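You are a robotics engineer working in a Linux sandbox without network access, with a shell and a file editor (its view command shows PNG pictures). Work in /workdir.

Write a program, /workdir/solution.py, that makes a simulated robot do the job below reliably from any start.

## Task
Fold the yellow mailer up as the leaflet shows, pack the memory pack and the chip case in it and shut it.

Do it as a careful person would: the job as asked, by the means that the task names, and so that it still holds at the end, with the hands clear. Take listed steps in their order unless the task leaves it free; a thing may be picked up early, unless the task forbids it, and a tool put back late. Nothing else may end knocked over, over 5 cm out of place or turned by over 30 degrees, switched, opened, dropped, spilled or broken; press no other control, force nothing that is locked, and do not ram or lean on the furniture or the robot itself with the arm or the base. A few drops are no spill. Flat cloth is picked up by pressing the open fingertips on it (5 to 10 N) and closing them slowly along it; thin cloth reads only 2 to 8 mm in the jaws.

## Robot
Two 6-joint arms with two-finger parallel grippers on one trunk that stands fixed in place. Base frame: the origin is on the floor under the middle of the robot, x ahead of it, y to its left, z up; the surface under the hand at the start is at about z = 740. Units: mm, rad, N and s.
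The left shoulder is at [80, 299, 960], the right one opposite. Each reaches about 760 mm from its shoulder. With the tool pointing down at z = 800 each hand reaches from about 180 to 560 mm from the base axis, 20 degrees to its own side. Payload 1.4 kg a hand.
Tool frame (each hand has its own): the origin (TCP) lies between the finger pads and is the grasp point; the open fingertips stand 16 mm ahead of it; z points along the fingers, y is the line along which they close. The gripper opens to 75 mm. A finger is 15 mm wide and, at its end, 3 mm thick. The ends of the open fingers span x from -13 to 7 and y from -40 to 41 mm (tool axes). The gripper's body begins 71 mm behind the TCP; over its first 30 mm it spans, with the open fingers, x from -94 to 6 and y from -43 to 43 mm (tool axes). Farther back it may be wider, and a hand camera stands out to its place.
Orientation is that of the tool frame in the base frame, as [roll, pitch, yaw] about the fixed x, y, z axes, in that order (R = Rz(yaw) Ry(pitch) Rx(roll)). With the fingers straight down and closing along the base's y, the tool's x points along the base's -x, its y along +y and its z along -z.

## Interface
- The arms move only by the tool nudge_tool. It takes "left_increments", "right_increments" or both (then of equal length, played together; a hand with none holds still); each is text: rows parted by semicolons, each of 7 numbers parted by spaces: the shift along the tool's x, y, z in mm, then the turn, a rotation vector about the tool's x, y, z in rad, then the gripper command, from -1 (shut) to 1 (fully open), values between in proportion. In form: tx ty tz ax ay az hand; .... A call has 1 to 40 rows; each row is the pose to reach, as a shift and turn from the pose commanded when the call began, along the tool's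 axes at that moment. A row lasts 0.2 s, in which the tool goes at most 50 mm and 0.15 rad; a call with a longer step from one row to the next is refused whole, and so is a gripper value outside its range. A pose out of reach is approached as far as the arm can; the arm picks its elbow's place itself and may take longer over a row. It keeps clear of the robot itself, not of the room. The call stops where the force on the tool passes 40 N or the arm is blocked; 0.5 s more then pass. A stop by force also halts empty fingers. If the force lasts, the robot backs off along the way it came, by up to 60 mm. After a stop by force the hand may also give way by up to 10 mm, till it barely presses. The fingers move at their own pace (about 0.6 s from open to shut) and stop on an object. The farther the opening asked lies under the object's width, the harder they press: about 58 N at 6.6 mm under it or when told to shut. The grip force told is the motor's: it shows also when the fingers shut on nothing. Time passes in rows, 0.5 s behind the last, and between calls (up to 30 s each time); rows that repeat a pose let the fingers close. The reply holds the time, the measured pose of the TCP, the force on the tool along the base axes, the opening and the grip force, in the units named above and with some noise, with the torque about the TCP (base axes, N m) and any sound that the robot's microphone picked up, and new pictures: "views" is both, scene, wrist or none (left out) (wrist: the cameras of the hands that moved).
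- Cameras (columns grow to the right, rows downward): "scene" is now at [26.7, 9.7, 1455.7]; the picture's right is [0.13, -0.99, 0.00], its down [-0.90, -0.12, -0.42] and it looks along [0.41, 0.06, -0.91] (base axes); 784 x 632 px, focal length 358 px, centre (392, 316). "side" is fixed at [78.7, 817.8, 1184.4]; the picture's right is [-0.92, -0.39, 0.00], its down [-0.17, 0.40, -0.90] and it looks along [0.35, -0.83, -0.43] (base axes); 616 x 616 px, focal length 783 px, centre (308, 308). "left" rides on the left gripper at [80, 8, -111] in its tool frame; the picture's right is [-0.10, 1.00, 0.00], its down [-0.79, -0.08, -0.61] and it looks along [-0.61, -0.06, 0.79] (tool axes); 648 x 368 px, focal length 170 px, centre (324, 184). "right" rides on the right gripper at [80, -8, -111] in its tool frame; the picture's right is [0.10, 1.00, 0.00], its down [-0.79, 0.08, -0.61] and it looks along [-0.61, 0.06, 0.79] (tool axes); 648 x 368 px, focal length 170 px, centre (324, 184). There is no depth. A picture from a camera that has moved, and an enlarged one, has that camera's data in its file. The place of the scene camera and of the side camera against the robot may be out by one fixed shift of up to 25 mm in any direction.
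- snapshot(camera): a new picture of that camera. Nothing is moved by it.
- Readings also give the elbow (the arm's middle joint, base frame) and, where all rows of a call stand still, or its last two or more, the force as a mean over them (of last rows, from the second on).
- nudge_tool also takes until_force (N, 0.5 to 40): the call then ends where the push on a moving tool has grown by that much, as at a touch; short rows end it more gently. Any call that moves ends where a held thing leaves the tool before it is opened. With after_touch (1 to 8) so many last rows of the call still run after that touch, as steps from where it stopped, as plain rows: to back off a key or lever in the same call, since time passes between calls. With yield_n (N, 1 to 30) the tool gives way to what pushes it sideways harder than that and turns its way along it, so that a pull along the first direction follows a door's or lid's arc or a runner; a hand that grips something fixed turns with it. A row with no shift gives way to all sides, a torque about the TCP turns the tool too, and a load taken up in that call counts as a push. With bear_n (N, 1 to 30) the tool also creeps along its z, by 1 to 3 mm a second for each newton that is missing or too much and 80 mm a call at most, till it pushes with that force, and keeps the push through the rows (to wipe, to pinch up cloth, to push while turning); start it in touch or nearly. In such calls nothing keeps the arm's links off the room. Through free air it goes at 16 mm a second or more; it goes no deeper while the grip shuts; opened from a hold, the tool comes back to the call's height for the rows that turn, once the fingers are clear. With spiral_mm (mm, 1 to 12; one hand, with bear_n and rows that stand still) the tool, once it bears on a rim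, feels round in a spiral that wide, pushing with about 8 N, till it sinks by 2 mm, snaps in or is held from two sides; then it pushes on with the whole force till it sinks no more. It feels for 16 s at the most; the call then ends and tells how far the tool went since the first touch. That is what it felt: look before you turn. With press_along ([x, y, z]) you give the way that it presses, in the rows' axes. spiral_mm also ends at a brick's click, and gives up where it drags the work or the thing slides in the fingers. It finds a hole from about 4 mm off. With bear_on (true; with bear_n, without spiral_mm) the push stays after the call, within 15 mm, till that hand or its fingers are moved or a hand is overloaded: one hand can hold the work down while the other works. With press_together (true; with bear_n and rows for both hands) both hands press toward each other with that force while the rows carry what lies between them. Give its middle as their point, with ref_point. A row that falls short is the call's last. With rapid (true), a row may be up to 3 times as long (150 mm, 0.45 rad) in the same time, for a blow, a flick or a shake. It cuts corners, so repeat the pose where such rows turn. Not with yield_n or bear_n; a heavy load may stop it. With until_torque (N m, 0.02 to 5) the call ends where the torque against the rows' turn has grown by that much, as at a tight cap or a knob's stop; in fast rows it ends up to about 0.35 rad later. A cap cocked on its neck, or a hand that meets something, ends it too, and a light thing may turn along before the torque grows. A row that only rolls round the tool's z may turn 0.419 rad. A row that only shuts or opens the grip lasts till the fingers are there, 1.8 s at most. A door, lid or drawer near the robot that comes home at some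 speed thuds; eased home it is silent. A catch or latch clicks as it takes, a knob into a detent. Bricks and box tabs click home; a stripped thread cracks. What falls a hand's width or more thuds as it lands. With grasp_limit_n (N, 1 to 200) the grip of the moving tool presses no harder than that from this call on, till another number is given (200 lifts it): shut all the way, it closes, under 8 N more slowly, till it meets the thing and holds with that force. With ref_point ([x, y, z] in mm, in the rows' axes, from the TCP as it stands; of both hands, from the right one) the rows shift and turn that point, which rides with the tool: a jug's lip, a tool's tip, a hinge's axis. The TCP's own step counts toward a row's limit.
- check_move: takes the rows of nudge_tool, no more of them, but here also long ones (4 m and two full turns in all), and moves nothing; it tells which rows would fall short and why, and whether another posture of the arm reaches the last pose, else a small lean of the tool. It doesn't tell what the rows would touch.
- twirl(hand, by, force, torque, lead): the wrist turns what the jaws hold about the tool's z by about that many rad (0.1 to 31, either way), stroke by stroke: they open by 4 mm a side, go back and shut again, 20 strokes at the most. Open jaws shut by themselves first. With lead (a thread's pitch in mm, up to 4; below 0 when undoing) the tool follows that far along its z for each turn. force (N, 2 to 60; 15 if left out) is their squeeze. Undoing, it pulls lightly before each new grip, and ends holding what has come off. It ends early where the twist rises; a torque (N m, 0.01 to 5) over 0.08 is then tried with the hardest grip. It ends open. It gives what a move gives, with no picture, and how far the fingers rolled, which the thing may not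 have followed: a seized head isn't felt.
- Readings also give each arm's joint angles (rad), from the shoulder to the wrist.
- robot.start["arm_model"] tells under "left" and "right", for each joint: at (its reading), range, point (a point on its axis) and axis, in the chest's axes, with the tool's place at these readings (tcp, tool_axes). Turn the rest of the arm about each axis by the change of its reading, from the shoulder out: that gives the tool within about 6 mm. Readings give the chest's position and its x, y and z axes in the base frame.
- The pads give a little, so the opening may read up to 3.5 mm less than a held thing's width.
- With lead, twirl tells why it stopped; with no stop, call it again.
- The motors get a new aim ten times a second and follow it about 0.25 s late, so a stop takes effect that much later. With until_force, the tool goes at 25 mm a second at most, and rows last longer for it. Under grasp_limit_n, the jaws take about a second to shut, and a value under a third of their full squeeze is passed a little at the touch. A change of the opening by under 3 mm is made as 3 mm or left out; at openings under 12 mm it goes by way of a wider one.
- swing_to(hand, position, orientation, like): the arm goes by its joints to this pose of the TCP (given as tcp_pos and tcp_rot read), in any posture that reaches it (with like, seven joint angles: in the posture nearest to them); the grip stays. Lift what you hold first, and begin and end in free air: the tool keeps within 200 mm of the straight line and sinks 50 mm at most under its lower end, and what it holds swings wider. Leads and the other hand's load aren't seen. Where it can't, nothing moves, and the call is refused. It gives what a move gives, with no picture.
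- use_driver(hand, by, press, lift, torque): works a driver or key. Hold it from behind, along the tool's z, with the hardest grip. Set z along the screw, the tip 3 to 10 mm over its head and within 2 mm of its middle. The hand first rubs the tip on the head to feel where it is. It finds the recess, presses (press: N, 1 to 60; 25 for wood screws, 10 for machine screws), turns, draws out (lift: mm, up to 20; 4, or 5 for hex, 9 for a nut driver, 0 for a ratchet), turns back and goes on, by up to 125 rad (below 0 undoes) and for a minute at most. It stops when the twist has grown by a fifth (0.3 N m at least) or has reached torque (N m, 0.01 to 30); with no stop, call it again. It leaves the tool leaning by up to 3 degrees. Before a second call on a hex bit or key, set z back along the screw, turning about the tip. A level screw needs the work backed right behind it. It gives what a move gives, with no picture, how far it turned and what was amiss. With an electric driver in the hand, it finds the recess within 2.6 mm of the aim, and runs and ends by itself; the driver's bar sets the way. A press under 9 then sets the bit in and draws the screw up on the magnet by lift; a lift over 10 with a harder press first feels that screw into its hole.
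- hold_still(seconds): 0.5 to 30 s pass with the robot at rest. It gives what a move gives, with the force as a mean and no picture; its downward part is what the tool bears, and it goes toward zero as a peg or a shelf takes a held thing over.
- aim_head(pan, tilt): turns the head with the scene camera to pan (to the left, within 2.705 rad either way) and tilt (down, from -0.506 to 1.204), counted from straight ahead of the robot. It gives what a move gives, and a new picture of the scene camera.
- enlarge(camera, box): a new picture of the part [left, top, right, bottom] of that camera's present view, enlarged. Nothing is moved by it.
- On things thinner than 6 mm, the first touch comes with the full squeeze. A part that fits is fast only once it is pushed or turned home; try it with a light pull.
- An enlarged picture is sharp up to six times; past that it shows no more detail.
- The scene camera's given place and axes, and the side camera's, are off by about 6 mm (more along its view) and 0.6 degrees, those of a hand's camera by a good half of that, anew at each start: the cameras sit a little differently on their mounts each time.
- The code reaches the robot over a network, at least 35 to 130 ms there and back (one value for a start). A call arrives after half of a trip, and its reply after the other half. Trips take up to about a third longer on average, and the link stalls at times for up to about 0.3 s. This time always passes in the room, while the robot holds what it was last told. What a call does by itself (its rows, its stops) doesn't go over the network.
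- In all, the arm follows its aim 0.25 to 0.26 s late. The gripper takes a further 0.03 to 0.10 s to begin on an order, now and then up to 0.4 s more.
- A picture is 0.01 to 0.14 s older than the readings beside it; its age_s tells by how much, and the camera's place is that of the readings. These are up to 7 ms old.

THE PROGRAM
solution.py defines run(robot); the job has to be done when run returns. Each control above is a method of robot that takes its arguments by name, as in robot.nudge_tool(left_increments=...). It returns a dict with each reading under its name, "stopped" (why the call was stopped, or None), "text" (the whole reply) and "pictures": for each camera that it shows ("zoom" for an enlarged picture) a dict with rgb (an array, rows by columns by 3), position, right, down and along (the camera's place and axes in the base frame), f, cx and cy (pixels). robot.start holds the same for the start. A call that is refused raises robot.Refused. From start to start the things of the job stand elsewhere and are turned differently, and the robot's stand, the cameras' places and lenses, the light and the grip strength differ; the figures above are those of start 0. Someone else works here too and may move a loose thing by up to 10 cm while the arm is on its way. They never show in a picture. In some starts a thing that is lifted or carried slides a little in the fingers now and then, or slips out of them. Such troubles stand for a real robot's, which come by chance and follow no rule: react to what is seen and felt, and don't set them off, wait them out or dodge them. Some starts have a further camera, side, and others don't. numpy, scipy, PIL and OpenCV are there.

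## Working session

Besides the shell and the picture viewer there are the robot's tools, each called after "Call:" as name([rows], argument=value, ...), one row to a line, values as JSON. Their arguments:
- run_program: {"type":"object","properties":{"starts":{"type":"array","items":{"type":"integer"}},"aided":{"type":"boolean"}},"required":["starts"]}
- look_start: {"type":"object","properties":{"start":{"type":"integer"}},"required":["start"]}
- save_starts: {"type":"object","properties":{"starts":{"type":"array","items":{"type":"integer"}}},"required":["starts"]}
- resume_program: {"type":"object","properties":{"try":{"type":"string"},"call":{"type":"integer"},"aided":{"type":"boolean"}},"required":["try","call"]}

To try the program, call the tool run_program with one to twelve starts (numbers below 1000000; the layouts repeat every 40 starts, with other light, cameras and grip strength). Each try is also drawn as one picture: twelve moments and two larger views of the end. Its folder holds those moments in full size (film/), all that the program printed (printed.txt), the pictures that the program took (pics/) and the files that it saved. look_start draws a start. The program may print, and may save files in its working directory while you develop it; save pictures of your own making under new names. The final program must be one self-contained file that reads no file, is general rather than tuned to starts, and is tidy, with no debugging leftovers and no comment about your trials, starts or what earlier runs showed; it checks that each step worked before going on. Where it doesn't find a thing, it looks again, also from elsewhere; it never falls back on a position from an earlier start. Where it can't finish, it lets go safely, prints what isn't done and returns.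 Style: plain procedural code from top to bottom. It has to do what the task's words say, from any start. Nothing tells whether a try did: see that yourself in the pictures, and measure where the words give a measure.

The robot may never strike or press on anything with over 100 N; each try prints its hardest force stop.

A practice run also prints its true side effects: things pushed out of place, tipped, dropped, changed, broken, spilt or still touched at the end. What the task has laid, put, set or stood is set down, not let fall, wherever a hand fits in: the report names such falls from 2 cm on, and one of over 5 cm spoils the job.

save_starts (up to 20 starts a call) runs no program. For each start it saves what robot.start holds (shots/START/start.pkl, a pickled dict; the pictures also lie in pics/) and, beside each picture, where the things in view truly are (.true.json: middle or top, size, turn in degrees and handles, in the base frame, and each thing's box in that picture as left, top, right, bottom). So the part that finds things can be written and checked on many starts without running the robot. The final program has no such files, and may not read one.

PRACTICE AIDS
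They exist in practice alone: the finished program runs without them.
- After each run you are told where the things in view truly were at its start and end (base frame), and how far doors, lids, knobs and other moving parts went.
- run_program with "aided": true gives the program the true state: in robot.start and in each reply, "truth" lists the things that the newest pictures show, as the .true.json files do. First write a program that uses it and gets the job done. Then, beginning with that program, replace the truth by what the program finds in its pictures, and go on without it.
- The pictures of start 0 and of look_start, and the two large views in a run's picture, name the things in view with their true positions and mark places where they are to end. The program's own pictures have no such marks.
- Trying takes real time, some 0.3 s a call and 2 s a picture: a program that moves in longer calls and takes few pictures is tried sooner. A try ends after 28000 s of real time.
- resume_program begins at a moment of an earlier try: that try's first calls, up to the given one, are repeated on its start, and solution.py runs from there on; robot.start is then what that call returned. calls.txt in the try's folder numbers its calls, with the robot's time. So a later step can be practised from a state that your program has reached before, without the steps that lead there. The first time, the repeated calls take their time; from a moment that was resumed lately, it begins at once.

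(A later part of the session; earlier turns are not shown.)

```bash
cd /workdir; cat dev/a_base.py; cat dev/c_model.py
```

```text
import re

import cv2
import numpy as np
from scipy.ndimage import map_coordinates
from scipy.optimize import least_squares
from scipy.spatial.transform import Rotation

# ---------------------------------------------------------------- geometry

HANDS = ("left", "right")
TABLE_Z = 740.0
CARD = 2.8
OPEN, SHUT = 1.0, -1.0

arms = {}    # per hand: kinematics, calibration and the state of its command
world = {}   # the robot, the scene camera's correction and what is known of the mailer


class Trouble(Exception):
    """A step did not work and cannot be mended."""


def unit(v):
    return np.asarray(v, float) / np.linalg.norm(v)


def pose(position, rotation=np.eye(3)):
    T = np.eye(4)
    T[:3, :3] = rotation
    T[:3, 3] = position
    return T


def spin(rotvec):
    return cv2.Rodrigues(np.asarray(rotvec, float))[0]


def rotvec(rotation):
    return Rotation.from_matrix(rotation).as_rotvec()


def twist(x):
    return pose(x[:3], spin(x[3:6]))


def about(point, axis, angle):
    R = spin(np.asarray(axis, float) * angle)
    return pose(point - R @ point, R)


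def flat_pose(x, y, yaw):
    return twist([x, y, TABLE_Z + CARD / 2, 0, 0, yaw])


def yaw_of(T):
    return np.arctan2(T[1, 0], T[0, 0])


def inverse(T):
    return pose(-T[:3, :3].T @ T[:3, 3], T[:3, :3].T)


def carry(T, points):
    return np.asarray(points, float) @ T[:3, :3].T + T[:3, 3]


def gap(A, B):
    """The shift and turn that lead from B to A."""
    return np.r_[A[:3, 3] - B[:3, 3], rotvec(A[:3, :3] @ B[:3, :3].T)]


def blend(A, B, t):
    d = gap(B, A) * t
    return pose(A[:3, 3] + d[:3], spin(d[3:]) @ A[:3, :3])


# ---------------------------------------------------------------- arms
# A hand's pose is that of its fingertips' end, with the tool's axes.

JOINTS = [0, 1, 3, 4, 5, 6]
TIP = pose([0.5, 0, 16])
# Joint friction: a joint moves only while its command leads it by this much (rad).
FRICTION = np.array([7.0, 16.5, 16.0, 15.0, 14.5, 14.0]) / 1000
FRICTION_AT_REACH = np.array([0.0, 15.0, 0.0, 0.0, 0.0, 0.0]) / 1000
SAG = np.array([0.0, -3.2, -3.2, -0.6, -1.0, 0.5]) / 1000
STIFFNESS = np.array([80.0, 80.0, 80.0, 10.0, 10.0, 10.0]) * 1000    # N mm / rad
NO_PUSH = np.zeros(6)


def joint_chain(arm, q):
    """The TCP's pose at these joint angles, and its Jacobian."""
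    T = np.eye(4)
    axes, points = [], []
    for axis, point, angle in zip(arm["axes"], arm["points"], q - arm["at"]):
        axes.append(T[:3, :3] @ axis)
        points.append(carry(T, point))
        T = T @ about(point, axis, angle)
    T = T @ arm["tcp"]
    return T, np.vstack([np.cross(axes, T[:3, 3] - points).T, np.transpose(axes)])


def solve_chain(arm, T, q):
    """Joint angles near q that put the TCP at T, or None."""
    weight = np.array([1, 1, 1, 300, 300, 300])
    for _ in range(60):
        now, jacobian = joint_chain(arm, q)
        error = gap(T, now) * weight
        if np.abs(error).max() < 0.02:
            return q
        jacobian = jacobian * weight[:, None]
        step = np.linalg.solve(jacobian.T @ jacobian + 4 * np.eye(6), jacobian.T @ error)
        q = q + step * min(1, 0.3 / np.abs(step).max())
    return None


def tip_at(arm, q):
    """Where the fingertips truly are at these joint readings."""
    return arm["base"] @ joint_chain(arm, q + arm["offsets"])[0] @ TIP


def joints_for(arm, T, q):
    """The joint readings near q at which the fingertips truly are at T, or None out of reach."""
    q = solve_chain(arm, inverse(arm["base"]) @ T @ inverse(TIP), q + arm["offsets"])
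    if q is None:
        return None
    q = q - arm["offsets"]
    if np.any(q < arm["range"][:, 0] + 0.04) or np.any(q > arm["range"][:, 1] - 0.04) or q[2] < 0.3:
        return None
    return q


def tip(hand):
    return tip_at(arms[hand], arms[hand]["q"])


def take_readings(reply):
    for hand, arm in arms.items():
        if hand + "_tcp_pos" in reply:
            read = pose(reply[hand + "_tcp_pos"], Rotation.from_euler("xyz", reply[hand + "_tcp_rot"]).as_matrix())
            rough = np.array(reply[hand + "_joint angles"])[JOINTS]
            q = solve_chain(arm, read, rough)
            arm.update(q=rough if q is None else q, gap=reply[hand + "_finger_gap"])
    return reply


def set_up_arms(robot):
    start = robot.start
    world.update(robot=robot, clicks=0)
    chest = pose(start["chest position"], Rotation.from_matrix(np.transpose(start["chest axes"])).as_matrix())
    for hand, side in zip(HANDS, (1, -1)):
        model = start["arm_model"][hand]
        camera_axes = [[-0.098 * side, -0.787, -0.609], [0.995, -0.077 * side, -0.06 * side], [0, -0.612, 0.791]]
        bracket = inverse(TIP) @ pose([80.4, 7.8 * side, -111], Rotation.from_matrix(camera_axes).as_matrix())
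        arms[hand] = dict(
            axes=np.array([chest[:3, :3] @ unit(model["axis"][j]) for j in JOINTS]),
            points=carry(chest, model["point"])[JOINTS],
            at=np.array(model["at"])[JOINTS],
            range=np.array(model["range"])[JOINTS],
            tcp=chest @ pose(model["tcp"], Rotation.from_matrix(np.transpose(model["tool_axes"])).as_matrix()),
            bracket=bracket, mount=bracket, base=np.eye(4), offsets=np.zeros(6), sightings=[], touches=[],
            slack=np.zeros(6), trim=np.zeros(6), push=NO_PUSH, grip=OPEN)
    take_readings(start)
    for arm in arms.values():
        arm.update(goal=arm["q"], command=np.r_[arm["q"], OPEN])


def commanded_step(hand, start, end):
    return inverse(joint_chain(arms[hand], start[:6])[0]) @ joint_chain(arms[hand], end[:6])[0]


def in_short_steps(rows):
    """These rows (per hand, six joint angles and the gripper command), with more put between where steps are long."""
    last, short = {hand: arms[hand]["command"] for hand in rows[0]}, []
    for row in rows:
        steps = [commanded_step(hand, last[hand], row[hand]) for hand in row]
        parts = int(max(max(np.linalg.norm(T[:3, 3]) / 46, np.linalg.norm(rotvec(T[:3, :3])) / 0.14) for T in steps)) + 1
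        short += [{hand: last[hand] + (row[hand] - last[hand]) * (k + 1) / parts for hand in row} for k in range(parts)]
        last = row
    return short


def send(rows, carrying, options):
    """Send rows to the robot in as few calls as it takes."""
    while rows:
        rows = in_short_steps(rows)
        texts, taken = {hand: [] for hand in rows[0]}, 0
        for row in rows[:40]:
            moves = {hand: commanded_step(hand, arms[hand]["command"], row[hand]) for hand in row}
            if any(np.linalg.norm(rotvec(T[:3, :3])) > 2.4 for T in moves.values()):
                break
            for hand, T in moves.items():
                texts[hand].append(" ".join("%.5f" % x for x in (*T[:3, 3], *rotvec(T[:3, :3]), row[hand][6])))
            taken += 1
        reply = take_readings(world["robot"].nudge_tool(
            **{hand + "_increments": ";".join(text) for hand, text in texts.items()}, **options))
        world["clicks"] += len(re.findall(r"heard:.*click", reply["text"]))
        if reply["stopped"] or "out of reach" in reply["text"]:
            # A stop sets the command of both arms back to where they are.
            standing = {hand: arm["command"] for hand, arm in arms.items()}
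            lost = re.search(r"row (\d+).*held thing left", reply["text"])
            row = rows[int(lost[1]) - 1 if lost else 0]
            for hand, arm in arms.items():
                arm["command"] = np.r_[arm["q"], row.get(hand, standing[hand])[6]]
            if carrying or not lost:
                for arm in arms.values():
                    arm.update(goal=arm["q"], slack=np.zeros(6), trim=np.zeros(6), push=NO_PUSH)
                raise Trouble("the arms were stopped: %s" % reply["stopped"])
            rows = [{**standing, **row} for row in rows[min(int(lost[1]), len(rows) - 1):]]
        else:
            for hand, command in rows[taken - 1].items():
                arms[hand]["command"] = command
            rows = rows[taken:]
    return reply


def play(paths, grips={}, rest=1, carrying=False, **options):
    """Run joint paths (per hand, one entry a row), leading each joint by its friction and by the push wanted."""
    rows = [{} for _ in range(max(len(path) for path in paths.values()) + rest)]
    for hand, path in paths.items():
        arm = arms[hand]
        arm["grip"] = grips.get(hand, arm["grip"])
        for row, (q, push, *jaws) in zip(rows, path + [path[-1]] * len(rows)):
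            arm["slack"] = np.clip(arm["slack"] + (q - arm["goal"]) / 0.002, -1, 1)
            arm.update(goal=q, push=push, grip=jaws[0] if jaws else arm["grip"])
            T, jacobian = joint_chain(arm, q + arm["offsets"])
            torque = jacobian.T @ np.r_[push[:3], push[3:] + np.cross(T[:3, :3] @ TIP[:3, 3], push[:3])]
            friction = (FRICTION + FRICTION_AT_REACH * np.sin(q[1])) * arm["slack"]
            row[hand] = np.r_[q + SAG + arm["trim"] + friction + torque / STIFFNESS, arm["grip"]]
    return send(rows, carrying, options)


def straight(hand, poses, speed):
    """The joint path that takes the fingertips straight through these poses at this speed (mm/s).

    A pose may come with the push to give there, and with the gripper command to reach there."""
    arm = arms[hand]
    q, path = arm["goal"], []
    last, last_push, last_jaws = tip_at(arm, q), arm["push"], arm["grip"]
    for step in poses:
        T, push, *jaws = step if isinstance(step, tuple) else (step, NO_PUSH)
        d = gap(T, last)
        length = max(np.linalg.norm(d[:3]), 150 * np.linalg.norm(d[3:]), 2 * np.linalg.norm(push[:3] - last_push[:3]))
        count = int(length / (0.2 * speed)) + 1
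        for t in np.arange(1, count + 1) / count:
            q = joints_for(arm, blend(last, T, t), q)
            if q is None:
                raise Trouble("the %s hand cannot reach %s" % (hand, np.round(T[:3, 3])))
            path.append((q, last_push + (push - last_push) * t, *[last_jaws + (j - last_jaws) * t for j in jaws]))
        last, last_push, last_jaws = T, push, jaws[0] if jaws else last_jaws
    return path


def move(speed=120, grips={}, **poses):
    """Move one hand or both, each through its list of poses."""
    return play({hand: straight(hand, way, speed) for hand, way in poses.items()}, grips)


def swing(grips={}, **poses):
    """Move one hand or both to a pose by the joints; for free air only."""
    paths = {}
    for hand, T in poses.items():
        arm = arms[hand]
        q = joints_for(arm, T, np.array([0.3, 0.6, 1.5, 0.8, 1.57, 0.0]))
        if q is None:
            raise Trouble("the %s hand cannot reach %s" % (hand, np.round(T[:3, 3])))
        count = int(np.max(np.abs(q - arm["goal"]) / [0.08, 0.08, 0.1, 0.12, 0.12, 0.12])) + 2
        paths[hand] = [(step, NO_PUSH) for step in np.linspace(arm["goal"], q, count + 1)[1:]]
    return play(paths, grips)


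def settle(*hands, within=0.8):
    """Bring hands that are in free air exactly to where they were sent."""
    for _ in range(4):
        off = [h for h in hands if np.linalg.norm(gap(tip_at(arms[h], arms[h]["goal"]), tip(h))[:3]) > within]
        if not off:
            return
        for hand in off:
            arm = arms[hand]
            error = arm["goal"] - arm["q"]
            back = (error * arm["slack"] < 0.001) & (np.abs(error) > 0.0015)
            arm["trim"] = np.where(back, 0.5 * error, arm["trim"] + error)
            arm["slack"] = np.where(back, 0.85 * np.sign(error), arm["slack"])
        play({hand: [(arms[hand]["goal"], NO_PUSH)] for hand in off})


def grip(force=200, **grips):
    return play({hand: [(arms[hand]["goal"], arms[hand]["push"])] for hand in grips}, grips, rest=3, grasp_limit_n=force)

# ---------------------------------------------------------------- the mailer
# Mailer frame: origin in the middle of the floor, u to the right, v toward the lid, z up.

def both_halves(half):
    return half + [(-u, v) for u, v in half[::-1]]


def mailer_panels():
    """Each panel's parent, a point of its crease, the way it leads off from there and its flat outline."""
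    panels = {
        "floor": (None, None, None, both_halves([(90.8, -51.5), (90.8, 51.5)])),
        "front": ("floor", (0, -51.5), (0, -1), both_halves([(0, -101), (7, -103.5), (10, -110.3), (87.5, -110.3), (87.5, -51.5)])),
        "back": ("floor", (0, 51.5), (0, 1), both_halves([(87.5, 51.5), (87.5, 110.6)])),
        "lid": ("back", (0, 110.6), (0, 1), both_halves([(79.2, 110.6), (79.2, 210.4)])),
        "tuck": ("lid", (0, 210.4), (0, 1), both_halves([(74.7, 210.4), (74.7, 240.6), (72.6, 250.2), (63.9, 259.3), (53.7, 262.2)]))}
    ear = [(87.5, 54.5), (130.3, 54.5), (134.4, 58.6), (134.4, 92.3), (109.5, 106.6), (87.5, 108.3)]
    flaps = {
        "front ear": ("front", 87.5, [(u, -v) for u, v in ear[::-1]]),
        "back ear": ("back", 87.5, ear),
        "wing": ("lid", 79.2, [(79.2, 112.8), (87.9, 114.1), (97.1, 118.1), (107.5, 126.2), (118, 138), (129, 154.5),
                               (129, 185.4), (79.2, 202.9)]),
        "outer": ("floor", 90.8, [(90.8, -52.9), (149.8, -52.9), (149.8, 52.9), (90.8, 52.9)]),
        "top": ("outer", 149.8, [(149.8, -49), (156.5, -49), (156.5, 49), (149.8, 49)]),
        "inner": ("top", 156.5, [(156.5, -49), (212.9, -45.8), (212.9, -10), (216.5, -9), (216.5, 9), (212.9, 10),
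                                 (212.9, 45.8), (156.5, 49)])}
    for hand, side in zip(HANDS, (-1, 1)):
        for name, (parent, u, outline) in flaps.items():
            panels[hand + " " + name] = (parent if parent in panels else hand + " " + parent, (side * u, 0), (side, 0),
                                         [(side * u, v) for u, v in outline[::side]])
    return panels


PANELS = mailer_panels()


def panel_poses(folds):
    """What carries each panel from the flat blank to its place at these folds (degrees), in the mailer frame."""
    poses = {}
    for name, (parent, point, way, _) in PANELS.items():
        poses[name] = np.eye(4) if parent is None else poses[parent] @ about(
            np.array([*point, 0.0]), [way[1], -way[0], 0], np.radians(folds.get(name, 0)))
    return poses
```

```bash
cd /workdir; cat dev/b_cal.py; cat dev/util.py
```

```text
# ---------------------------------------------------------------- pictures

OUTLINE = [  # free edges of the flat blank's right half, card on the left of each run
    [(10, -110.3), (87.5, -110.3)],
    [(87.5, -108.3), (109.5, -106.6), (134.4, -92.3), (134.4, -58.6), (130.3, -54.5)],
    [(134, -52.9), (149.8, -52.9)], [(149.8, -49), (212.9, -45.8), (212.9, -10.5)],
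    [(212.9, 10.5), (212.9, 45.8), (149.8, 49)], [(149.8, 52.9), (134, 52.9)],
    [(130.3, 54.5), (134.4, 58.6), (134.4, 92.3), (109.5, 106.6), (87.5, 108.3)],
    [(80, 112.8), (87.9, 114.1), (97.1, 118.1), (107.5, 126.2), (118, 138), (129, 154.5), (129, 185.4), (80, 202.9)],
    [(74.7, 210.4), (74.7, 240.6), (72.6, 250.2), (63.9, 259.3), (53.7, 262.2), (0, 262.2)],
    [(81.6, -10.8), (81.6, 10.8), (86.2, 10.8), (86.2, -10.8), (81.6, -10.8)]]


def reported_camera(picture):
    axes = np.c_[picture["right"], picture["down"], picture["along"]]
    return pose(picture["position"], Rotation.from_matrix(axes).as_matrix())


def project(picture, to_camera, points):
    p = carry(to_camera, points)
    return p[..., :2] / np.maximum(p[..., 2:], 1) * picture["f"] + [picture["cx"] - 0.5, picture["cy"] - 0.5]


def sample(image, pixels, outside=np.nan):
    return map_coordinates(image, [pixels[..., 1], pixels[..., 0]], order=1, cval=outside)


def yellowness(rgb):
    rgb = rgb.astype(np.float32)
    return np.minimum(rgb[..., 0], 1.2 * rgb[..., 1]) - rgb[..., 2]


def outline_points():
    points, tangents = [], []
    for run_ in OUTLINE:
        for a, b in zip(np.array(run_), np.array(run_[1:])):
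            count = max(1, int(np.linalg.norm(b - a) / 4))
            for side in (1, -1):
                for t in (np.arange(count) + 0.5) / count:
                    points.append([*((a + t * (b - a)) * [side, 1]), CARD / 2])
                    tangents.append([*(unit(b - a) * [1, side]), 0])
    return np.array(points), np.array(tangents)


def search_blank(picture, camera):
    """The flat blank's rough pose: its shape is tried at every place and turn on the table."""
    step, half = 5.0, 60
    xs, ys = np.arange(-150, 1000, step), np.arange(-650, 650, step)
    grid = np.stack(np.broadcast_arrays(xs[:, None], ys, TABLE_Z + CARD), -1)
    rgb = picture["rgb"]
    level = yellowness(rgb) / (rgb.max(2) + 20.0)
    score = np.clip((level - 0.3) * 8, -1, 1) * (rgb.max(2) > 70)
    table = sample(score, project(picture, inverse(camera), grid), 0).astype(np.float32)
    edge = np.vstack(OUTLINE[:-1])
    edge = np.vstack([edge, edge[::-1] * [-1, 1]])
    best = (-np.inf, None)
    for yaw in np.radians(np.arange(0, 360, 4)):
        shape = np.zeros((2 * half + 1, 2 * half + 1), np.uint8)
        corners = edge @ spin([0, 0, yaw])[:2, :2].T / step + half
        cv2.fillPoly(shape, [np.round(corners[:, ::-1]).astype(np.int32)], 1)
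        kernel = 2.0 * shape - cv2.dilate(shape, np.ones((9, 9), np.uint8))
        _, value, _, (j, i) = cv2.minMaxLoc(cv2.matchTemplate(table, kernel.astype(np.float32), cv2.TM_CCORR))
        best = max(best, (value, flat_pose(xs[i + half], ys[j + half], yaw)), key=lambda item: item[0])
    return best[1]


def fit_blank(picture, to_camera, reaches):
    """Refine the flat blank's pose in the camera's frame on its outline; None if it does not fit."""
    points, tangents = outline_points()
    yellow = cv2.GaussianBlur(yellowness(picture["rgb"]), (0, 0), 0.7)
    light = picture["rgb"].max(2).astype(np.float32)
    for reach in reaches:
        pixels = project(picture, to_camera, points)
        along = project(picture, to_camera, points + 0.1 * tangents) - pixels
        normals = along[:, ::-1] * [-1, 1] / (np.linalg.norm(along, axis=1)[:, None] + 1e-9)
        offsets = np.arange(-reach - 1, reach + 1.01, 0.5)
        profile = sample(yellow, pixels[:, None] + offsets[:, None] * normals[:, None])
        good = np.isfinite(profile).all(1)
        drop, offsets = np.nan_to_num(profile[:, :-4] - profile[:, 4:]), offsets[2:-2]
        best = np.argmax(drop * (1 - 0.5 * (offsets / reach) ** 2), 1)
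        peak = drop[np.arange(len(drop)), best]
        weight = np.clip(drop - 0.6 * peak[:, None], 0, None) * (np.abs(offsets - offsets[best, None]) < 2.1)
        found = pixels + normals * ((weight * offsets).sum(1) / (weight.sum(1) + 1e-9))[:, None]
        good &= (peak > 20) & (sample(light, found + 6 * normals, 0) > 60)
        if good.sum() < 80:
            return None

        def misfit(x):
            moved = project(picture, to_camera @ twist(x), points[good])
            return np.r_[((moved - found[good]) * normals[good]).sum(1), x[3:] * 3 * reach]

        fit = least_squares(misfit, np.zeros(6), loss="cauchy", f_scale=reach / 6, x_scale=[1] * 3 + [0.01] * 3)
        to_camera = to_camera @ twist(fit.x)
    return to_camera if np.mean(np.abs(fit.fun) < 0.5) > 0.7 else None


def zoom_on(camera_name, picture, to_camera, points, margin):
    """An enlarged picture of these points."""
    pixels = project(picture, to_camera, points)
    size = np.array(picture["rgb"].shape[1::-1])
    low, high = pixels.min(0) - margin, pixels.max(0) + margin
    half = size / 2 * np.clip(np.max((high - low) / size), 1 / 6, 1)
    middle = np.clip((low + high) / 2, half, size - half)
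    box = [int(x) for x in np.r_[middle - half, middle + half]]
    return world["robot"].enlarge(camera=camera_name, box=box)["pictures"]["zoom"]


def snapshot(camera_name):
    return world["robot"].snapshot(camera=camera_name)["pictures"][camera_name]


# ---------------------------------------------------------------- calibration

def fit_arm(arm):
    """Fit the arm's joint offsets, its base and its camera's mount to what it has seen and touched."""
    spread = np.r_[[0.06] * 6, [20] * 3, [0.01] * 3, [4] * 3, [0.007] * 3]

    def model(y):
        x = y * spread
        return dict(offsets=x[:6], base=twist(x[6:12]), mount=arm["bracket"] @ twist(x[12:]))

    def misfit(y):
        trial = {**arm, **model(y)}
        seen = [gap(T, tip_at(trial, q) @ trial["mount"]) * [1, 1, 1, 200, 200, 200] for q, T in arm["sightings"]]
        felt = [2 * (tip_at(trial, q)[2, 3] - height) for q, height in arm["touches"]]
        return np.concatenate(seen + [felt, 0.6 * y])

    fit = least_squares(misfit, np.zeros(18), loss="soft_l1", f_scale=1.5)
    arm.update(model(fit.x))
    return fit.fun[:6 * len(arm["sightings"])].reshape(-1, 6)


def sight_blank(hand):
    """Measure the hand's true pose against the flat blank and add it to the arm's calibration."""
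    arm = arms[hand]
    picture = snapshot(hand)
    camera = tip(hand) @ arm["mount"]
    to_camera = None
    if arm["sightings"]:
        to_camera = fit_blank(picture, inverse(camera) @ world["box"], (14, 10, 6, 4, 3, 2))
    if to_camera is None:
        to_camera = fit_blank(picture, inverse(camera) @ search_blank(picture, camera), (25, 18, 12, 8, 4, 3, 2))
    if to_camera is None:
        return False
    arm["sightings"].append((arm["q"], world["box"] @ inverse(to_camera)))
    arm["misfit"] = fit_arm(arm)
    return True
# dev-only helpers: exec'd after the library parts
import pickle,os,sys,time
np.set_printoptions(precision=1,suppress=True,linewidth=200)
def hold(p,z,x):
    z=unit(z);x=unit(np.asarray(x,float)-z*(z@np.asarray(x,float)));return pose(p,np.c_[x,np.cross(z,x),z])
def lean(deg,az):
    "finger direction when the hand leans deg toward azimuth az (box frame: 0 = +u, 90 = back)"
    a,b=np.radians([deg,az]);return -np.array([np.sin(a)*np.cos(b),np.sin(a)*np.sin(b),np.cos(a)])
def azi(az): return np.array([np.cos(np.radians(az)),np.sin(np.radians(az)),0])
class Spy:
    def __init__(s,r,n=0): s.r=r;s.n=n;s.start=r.start;s.Refused=r.Refused;s.last=None;s.truth={}
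    def __getattr__(s,k):
        f=getattr(s.r,k)
        def g(**kw):
            o=f(**kw);s.n+=1;s.last=o
            for t in o.get('truth',[]): s.truth[t['name'].replace('yellow mailer','').strip()]=t
            if k=='nudge_tool':
                s.move=o
                ex=[l for l in o['text'].split('\n') if not l.startswith(('clock','left_','right_','left joints','right joints','chest','head'))]
                if ex: print('   call',s.n,ex)
            return o
        return g
def save(name):
    R=world['robot'];w={k:v for k,v in world.items() if k!='robot'}
    pickle.dump((arms,w,R.n,{k:v for k,v in R.start.items()}),open(f'ck_{name}.pkl','wb'));print('checkpoint',name,'call',R.n)
def load(robot,path):
    a,w,n,st=pickle.load(open('/workdir/runs/'+path,'rb'));arms.update(a);world.update(w);world['robot']=Spy(robot,n);world['robot'].start=st
    world.setdefault('clicks',0)
    for a in arms.values(): a['push']=np.r_[a.get('push',NO_PUSH),0,0,0][:6];a['command']=np.r_[a['command'][:6],a['grip']]
    return world['robot']
def report(*hs):
    for h in hs:
        a=arms[h];B=inverse(world['box']);m=world['robot'].move
        print('   ',h,'goal',(B@tip_at(a,a['goal']))[:3,3],'is',(B@tip(h))[:3,3],'F',B[:3,:3]@m[h+'_contact_force'],'f',B[:3,:3]@felt(h),'gap',a['gap'],'clr %d'%clearance(arms['left']['q'],arms['right']['q']))
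def truth(cam='side',zoom=True,show=None,size=170):
    R=world['robot'];R.truth={}
    if zoom:
        p=R.start['pictures'][cam] if cam=='side' else world['scene']
        c=world['box'][:3,3]+[20,0,50];zoom_on(cam,p,inverse(reported_camera(p)),c+size*np.array([[1,0,0],[-1,0,0],[0,1,0],[0,-1,0],[0,0,.6]]),0)
    else: R.snapshot(camera=cam)
    sh=lambda n:''.join(w[0] for w in n.split()) if n!='lid' else n
    t=R.truth.get('')
    print('  T%d'%R.n,(t['centre'],t['yaw'],t['tilt']) if t else '',' '.join('%s=%g'%(sh(n),t['now']) for n,t in sorted(R.truth.items()) if 'now' in t and abs(t['now'])>.4))
def mirror(T): return np.diag([-1.,1,1,1])@T@np.diag([1.,-1,1,1])
def hand_pts(hand,gapmm):
    "spheres in the fingertip frame"
    s=1 if hand=='left' else -1;S=[]
    for sg in(1,-1):
        for z,x0,th in[(-1.5,-4,3),(-8,-10,3.5),(-16,-19,4.5),(-26,-28,5.5),(-36,-37,8),(-46,-47,12),(-56,-58,15),(-66,-88,18),(-75,-88,19)]:
            for x in np.linspace(x0,5.5-th/2,max(2,int((5-x0)/8)+1)): S.append((x,sg*(gapmm/2+th/2),z,th/2))
    for x in np.linspace(-78,-4,5):
        for y in(-33,-11,11,33): S.append((x,y,-97,12))
    S+=[(-44,0,-125,30),(-44,0,-150,30),(-85,0,-125,14),(88,8*s,-137,18)]+[(x,5*s,-145,7) for x in(0,20,40,60)]
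    return np.array(S,float)
def spheres(hand,q,gapmm=None):
    a=arms[hand];T=np.eye(4);P=[];A=[]
    for ax,pt,an in zip(a['axes'],a['points'],q-a['at']):
        P.append(carry(T,pt));A.append(T[:3,:3]@ax);T=T@about(pt,ax,an)
    T=T@a['tcp']@TIP
    h=hand_pts(hand,(a['grip']+1)*37.5 if gapmm is None else gapmm);S=[(*p,r) for p,r in zip(carry(T,h[:,:3]),h[:,3])]
    W=P[4]-A[4]*((P[4]-P[3])@A[4]);o=unit(P[4]-W)
    S+=[(*(W+o*55),33),(*(W+o*68),28),(*W,32),(*(W+T[:3,2]*30),30),(*P[3],38),(*((P[3]+W)/2),33)]
    S+=[(*(P[3]+(P[2]-P[3])*t+[0,0,35*t]),36) for t in np.linspace(.15,1,7)]
    return np.array(S)
def clearance(ql,qr,gl=None,gr=None):
    a=spheres('left',ql,gl);b=spheres('right',qr,gr)
    return (np.linalg.norm(a[:,None,:3]-b[None,:,:3],axis=2)-a[:,None,3]-b[None,:,3]).min()
def base_clear(h,q):
    s=spheres(h,q);d=np.maximum(np.c_[s[:,0]-BASE[0],s[:,2]-BASE[1],BASE[2]-s[:,2]],0);return (np.linalg.norm(d,axis=1)-s[:,3]).min()
BASE=(153,837,795)
def closeup(p,size=25,cam='side'):
    R=world['robot'];R.truth={};pic=R.start['pictures'][cam] if cam=='side' else world['scene']
    if cam+' cam' not in world:
        C=reported_camera(pic);T=fit_blank(snapshot(cam),inverse(C)@world['box'],(25,18,12,8,4,3,2));world[cam+' cam']=C if T is None else world['box']@inverse(T)
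    z=zoom_on(cam,pic,inverse(world[cam+' cam']),carry(world['box'],np.array(p)+size*np.vstack([np.eye(3),-np.eye(3)])),0)
    sh=lambda n:''.join(w[0] for w in n.split()) if n!='lid' else n
    print('  Z%d'%R.n,' '.join('%s=%g'%(sh(n),t['now']) for n,t in sorted(R.truth.items()) if 'now' in t and abs(t['now'])>1.5 and not(84<t['now']<94 and sh(n) in world.get('quiet',''))),*([R.truth['']['centre'][:2],R.truth['']['yaw'],R.truth['']['tilt']] if '' in R.truth else []))
    return z
def fb(*f,at=(0,0,0)): R=world['box'][:3,:3];return np.r_[R@np.array(f,float),R@np.cross(at,f)]
def felt(h):
    a=arms[h];T,J=joint_chain(a,a['q']+a['offsets']);r=T[:3,:3]@TIP[:3,3];Jt=J[:3]+np.cross(J[3:].T,r).T
    e=(a['command'][:6]-a['q']-SAG-0.7*(FRICTION+FRICTION_AT_REACH*np.sin(a['q'][1]))*a['slack'])/FRICTION
    return np.linalg.lstsq(Jt.T/(STIFFNESS*FRICTION)[:,None],e,rcond=None)[0]
def truebox():
    sys.path.insert(0,'/workdir/dev');import vis0
    R=world['robot'];R.truth={};R.snapshot(camera='scene');R.snapshot(camera='side') if 'side' in R.start['pictures'] else 0
    B=vis0.truepose(list(R.truth.values()));print('  box',B[:3,3],'%.1f'%np.degrees(yaw_of(B)),'moved',(inverse(world['box'])@B)[:2,3],'%.1f'%np.degrees(yaw_of(inverse(world['box'])@B)));return B
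def H(p,ln=0,az=0,cam=-90): return world['box']@hold(p,lean(ln,az),azi(cam))
def relax(*hs):
    for h in hs:
        a=arms[h];a['goal']=a['q'];a['slack']=np.zeros(6)
def up(d=40,*hs,**kw):
    move(**{h:[pose([0,0,d])@tip_at(arms[h],arms[h]['goal'])] for h in hs},**kw)
def drag(goal,N=12,speed=50,ln=10,az=45,uu=125,g=SHUT,cam=-90):
    B=world['box']
    P=dict(left=np.array([-uu,0,1.4]),right=np.array([uu,0,1.4]))
    T={h:H(P[h],ln,-180+az if h=='left' else -az,-180-cam if h=='left' else cam) for h in HANDS}
    move(grips=dict(left=g,right=g),**{h:[pose([0,0,40])@T[h],pose([0,0,10])@T[h]] for h in HANDS})
    move(30,**{h:[T[h],(T[h],fb(0,0,-N))] for h in HANDS})
    way={h:[] for h in HANDS}
    for t in (.1,1):
        for h in HANDS:
            p=carry(blend(B,goal,t),P[h]);d=unit(p-carry(blend(B,goal,t-.01),P[h]))
            way[h].append((pose(p,T[h][:3,:3]),np.r_[.6*N*d+[0,0,-N],0,0,0]))
    move(speed,**way)
    relax(*HANDS);up(40,*HANDS)
    world['box']=truebox()
def pin(h,T,N=18,z=40):
    move(**{h:[pose([0,0,z])@T,pose([0,0,8])@T]});move(30,**{h:[T,(T,fb(0,0,-N))]})
def ang(name):
    R=world['robot'];return R.truth[name]['now'] if name in R.truth else None
def VZ(a): a=np.radians(a);return np.array([0,-np.cos(a),np.sin(a)])
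def Z(p=(0,0,50),s=150): return closeup(list(p),s)
def G(mm): return mm/37.5-1
def finger(p,ln,az,cam,g,low=True):
    "pose that puts the lower (or upper) finger's pad end at p"
    T=H(p,ln,az,cam);s=np.sign(T[2,1])*(1 if low else -1);return T@pose([0,s*g/2,0])
def insist(*hs,n=3,within=1.5):
    for _ in range(n):
        off=[h for h in hs if np.linalg.norm(gap(tip_at(arms[h],arms[h]['goal']),tip(h))[:3])>within]
        if not off: return
        for h in off: a=arms[h];a['trim']=a['trim']+(a['goal']-a['q'])
        play({h:[(arms[h]['goal'],arms[h]['push'])] for h in off})
def untrim(*hs):
    for h in hs: arms[h]['trim']=np.zeros(6)
def truebox():
    "floor pose from the truth of the parts in view (any folding)"
    R=world['robot'];R.truth={};R.snapshot(camera='scene')
    if 'side' in R.start['pictures']: R.snapshot(camera='side')
    P={'front wall':(0,-51.5),'back wall':(0,51.5),'left outer wall':(-90.8,0),'right outer wall':(90.8,0)}
    a=[(*P[n],) for n in P if n in R.truth]+[(0,0)];b=[R.truth[n]['pivot'][:2] for n in P if n in R.truth]+[R.truth['']['centre'][:2]]
    y=np.radians(R.truth['']['yaw'])
    f=least_squares(lambda x:np.r_[(carry(flat_pose(*x),np.c_[a,np.zeros(len(a))])[:,:2]-b).ravel(),(x[2]-y)*60],[*b[-1],y])
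    B=flat_pose(*f.x);print('  box',B[:3,3],'%.1f'%np.degrees(yaw_of(B)),'tilt',R.truth['']['tilt'],'moved',(inverse(world['box'])@B)[:2,3],'%.1f'%np.degrees(yaw_of(inverse(world['box'])@B)),'res %.1f'%np.abs(f.fun).max());return B
TN={'front':'front wall','back':'back wall','lid':'lid','tuck':'tuck flap'}
for _h in HANDS: TN.update({_h+' front ear':_h+' front ear',_h+' back ear':_h+' back ear',_h+' wing':_h+' lid wing',_h+' outer':_h+' outer wall',_h+' top':_h+' wall top',_h+' inner':_h+' inner wall'})
def boxclear(T,g,folds,hand='right',n=3):
    "smallest distances of the hand (fingertip pose T, world) to the panels"
    h=hand_pts(hand,g);q=joints_for(arms[hand],T,np.array([0.3,0.6,1.5,0.8,1.57,0.0]))
    if q is not None: w=spheres(hand,q,g)[len(h):];h=np.vstack([h,np.c_[carry(inverse(T),w[:,:3]),w[:,3]]])
    P=carry(inverse(world['box'])@T,h[:,:3]);out=[]
    for name,M in panel_poses(folds).items():
        p=carry(inverse(M),P);poly=np.array(PANELS[name][3],np.float32)
        d=np.array([max(0,-cv2.pointPolygonTest(poly,(float(a),float(b)),True)) for a,b in p[:,:2]])
        D=np.hypot(d,p[:,2])-h[:,3]-1.4;i=D.argmin();out.append((D[i],name,-h[i,2]))
    D=P[:,2]+1.4-h[:,3];out.append((D.min(),'table',-h[D.argmin(),2]))
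    return ' '.join('%s:%d@%d'%(''.join(w[0] for w in nm.split()) if ' ' in nm else nm,d,z) for d,nm,z in sorted(out)[:n])
```

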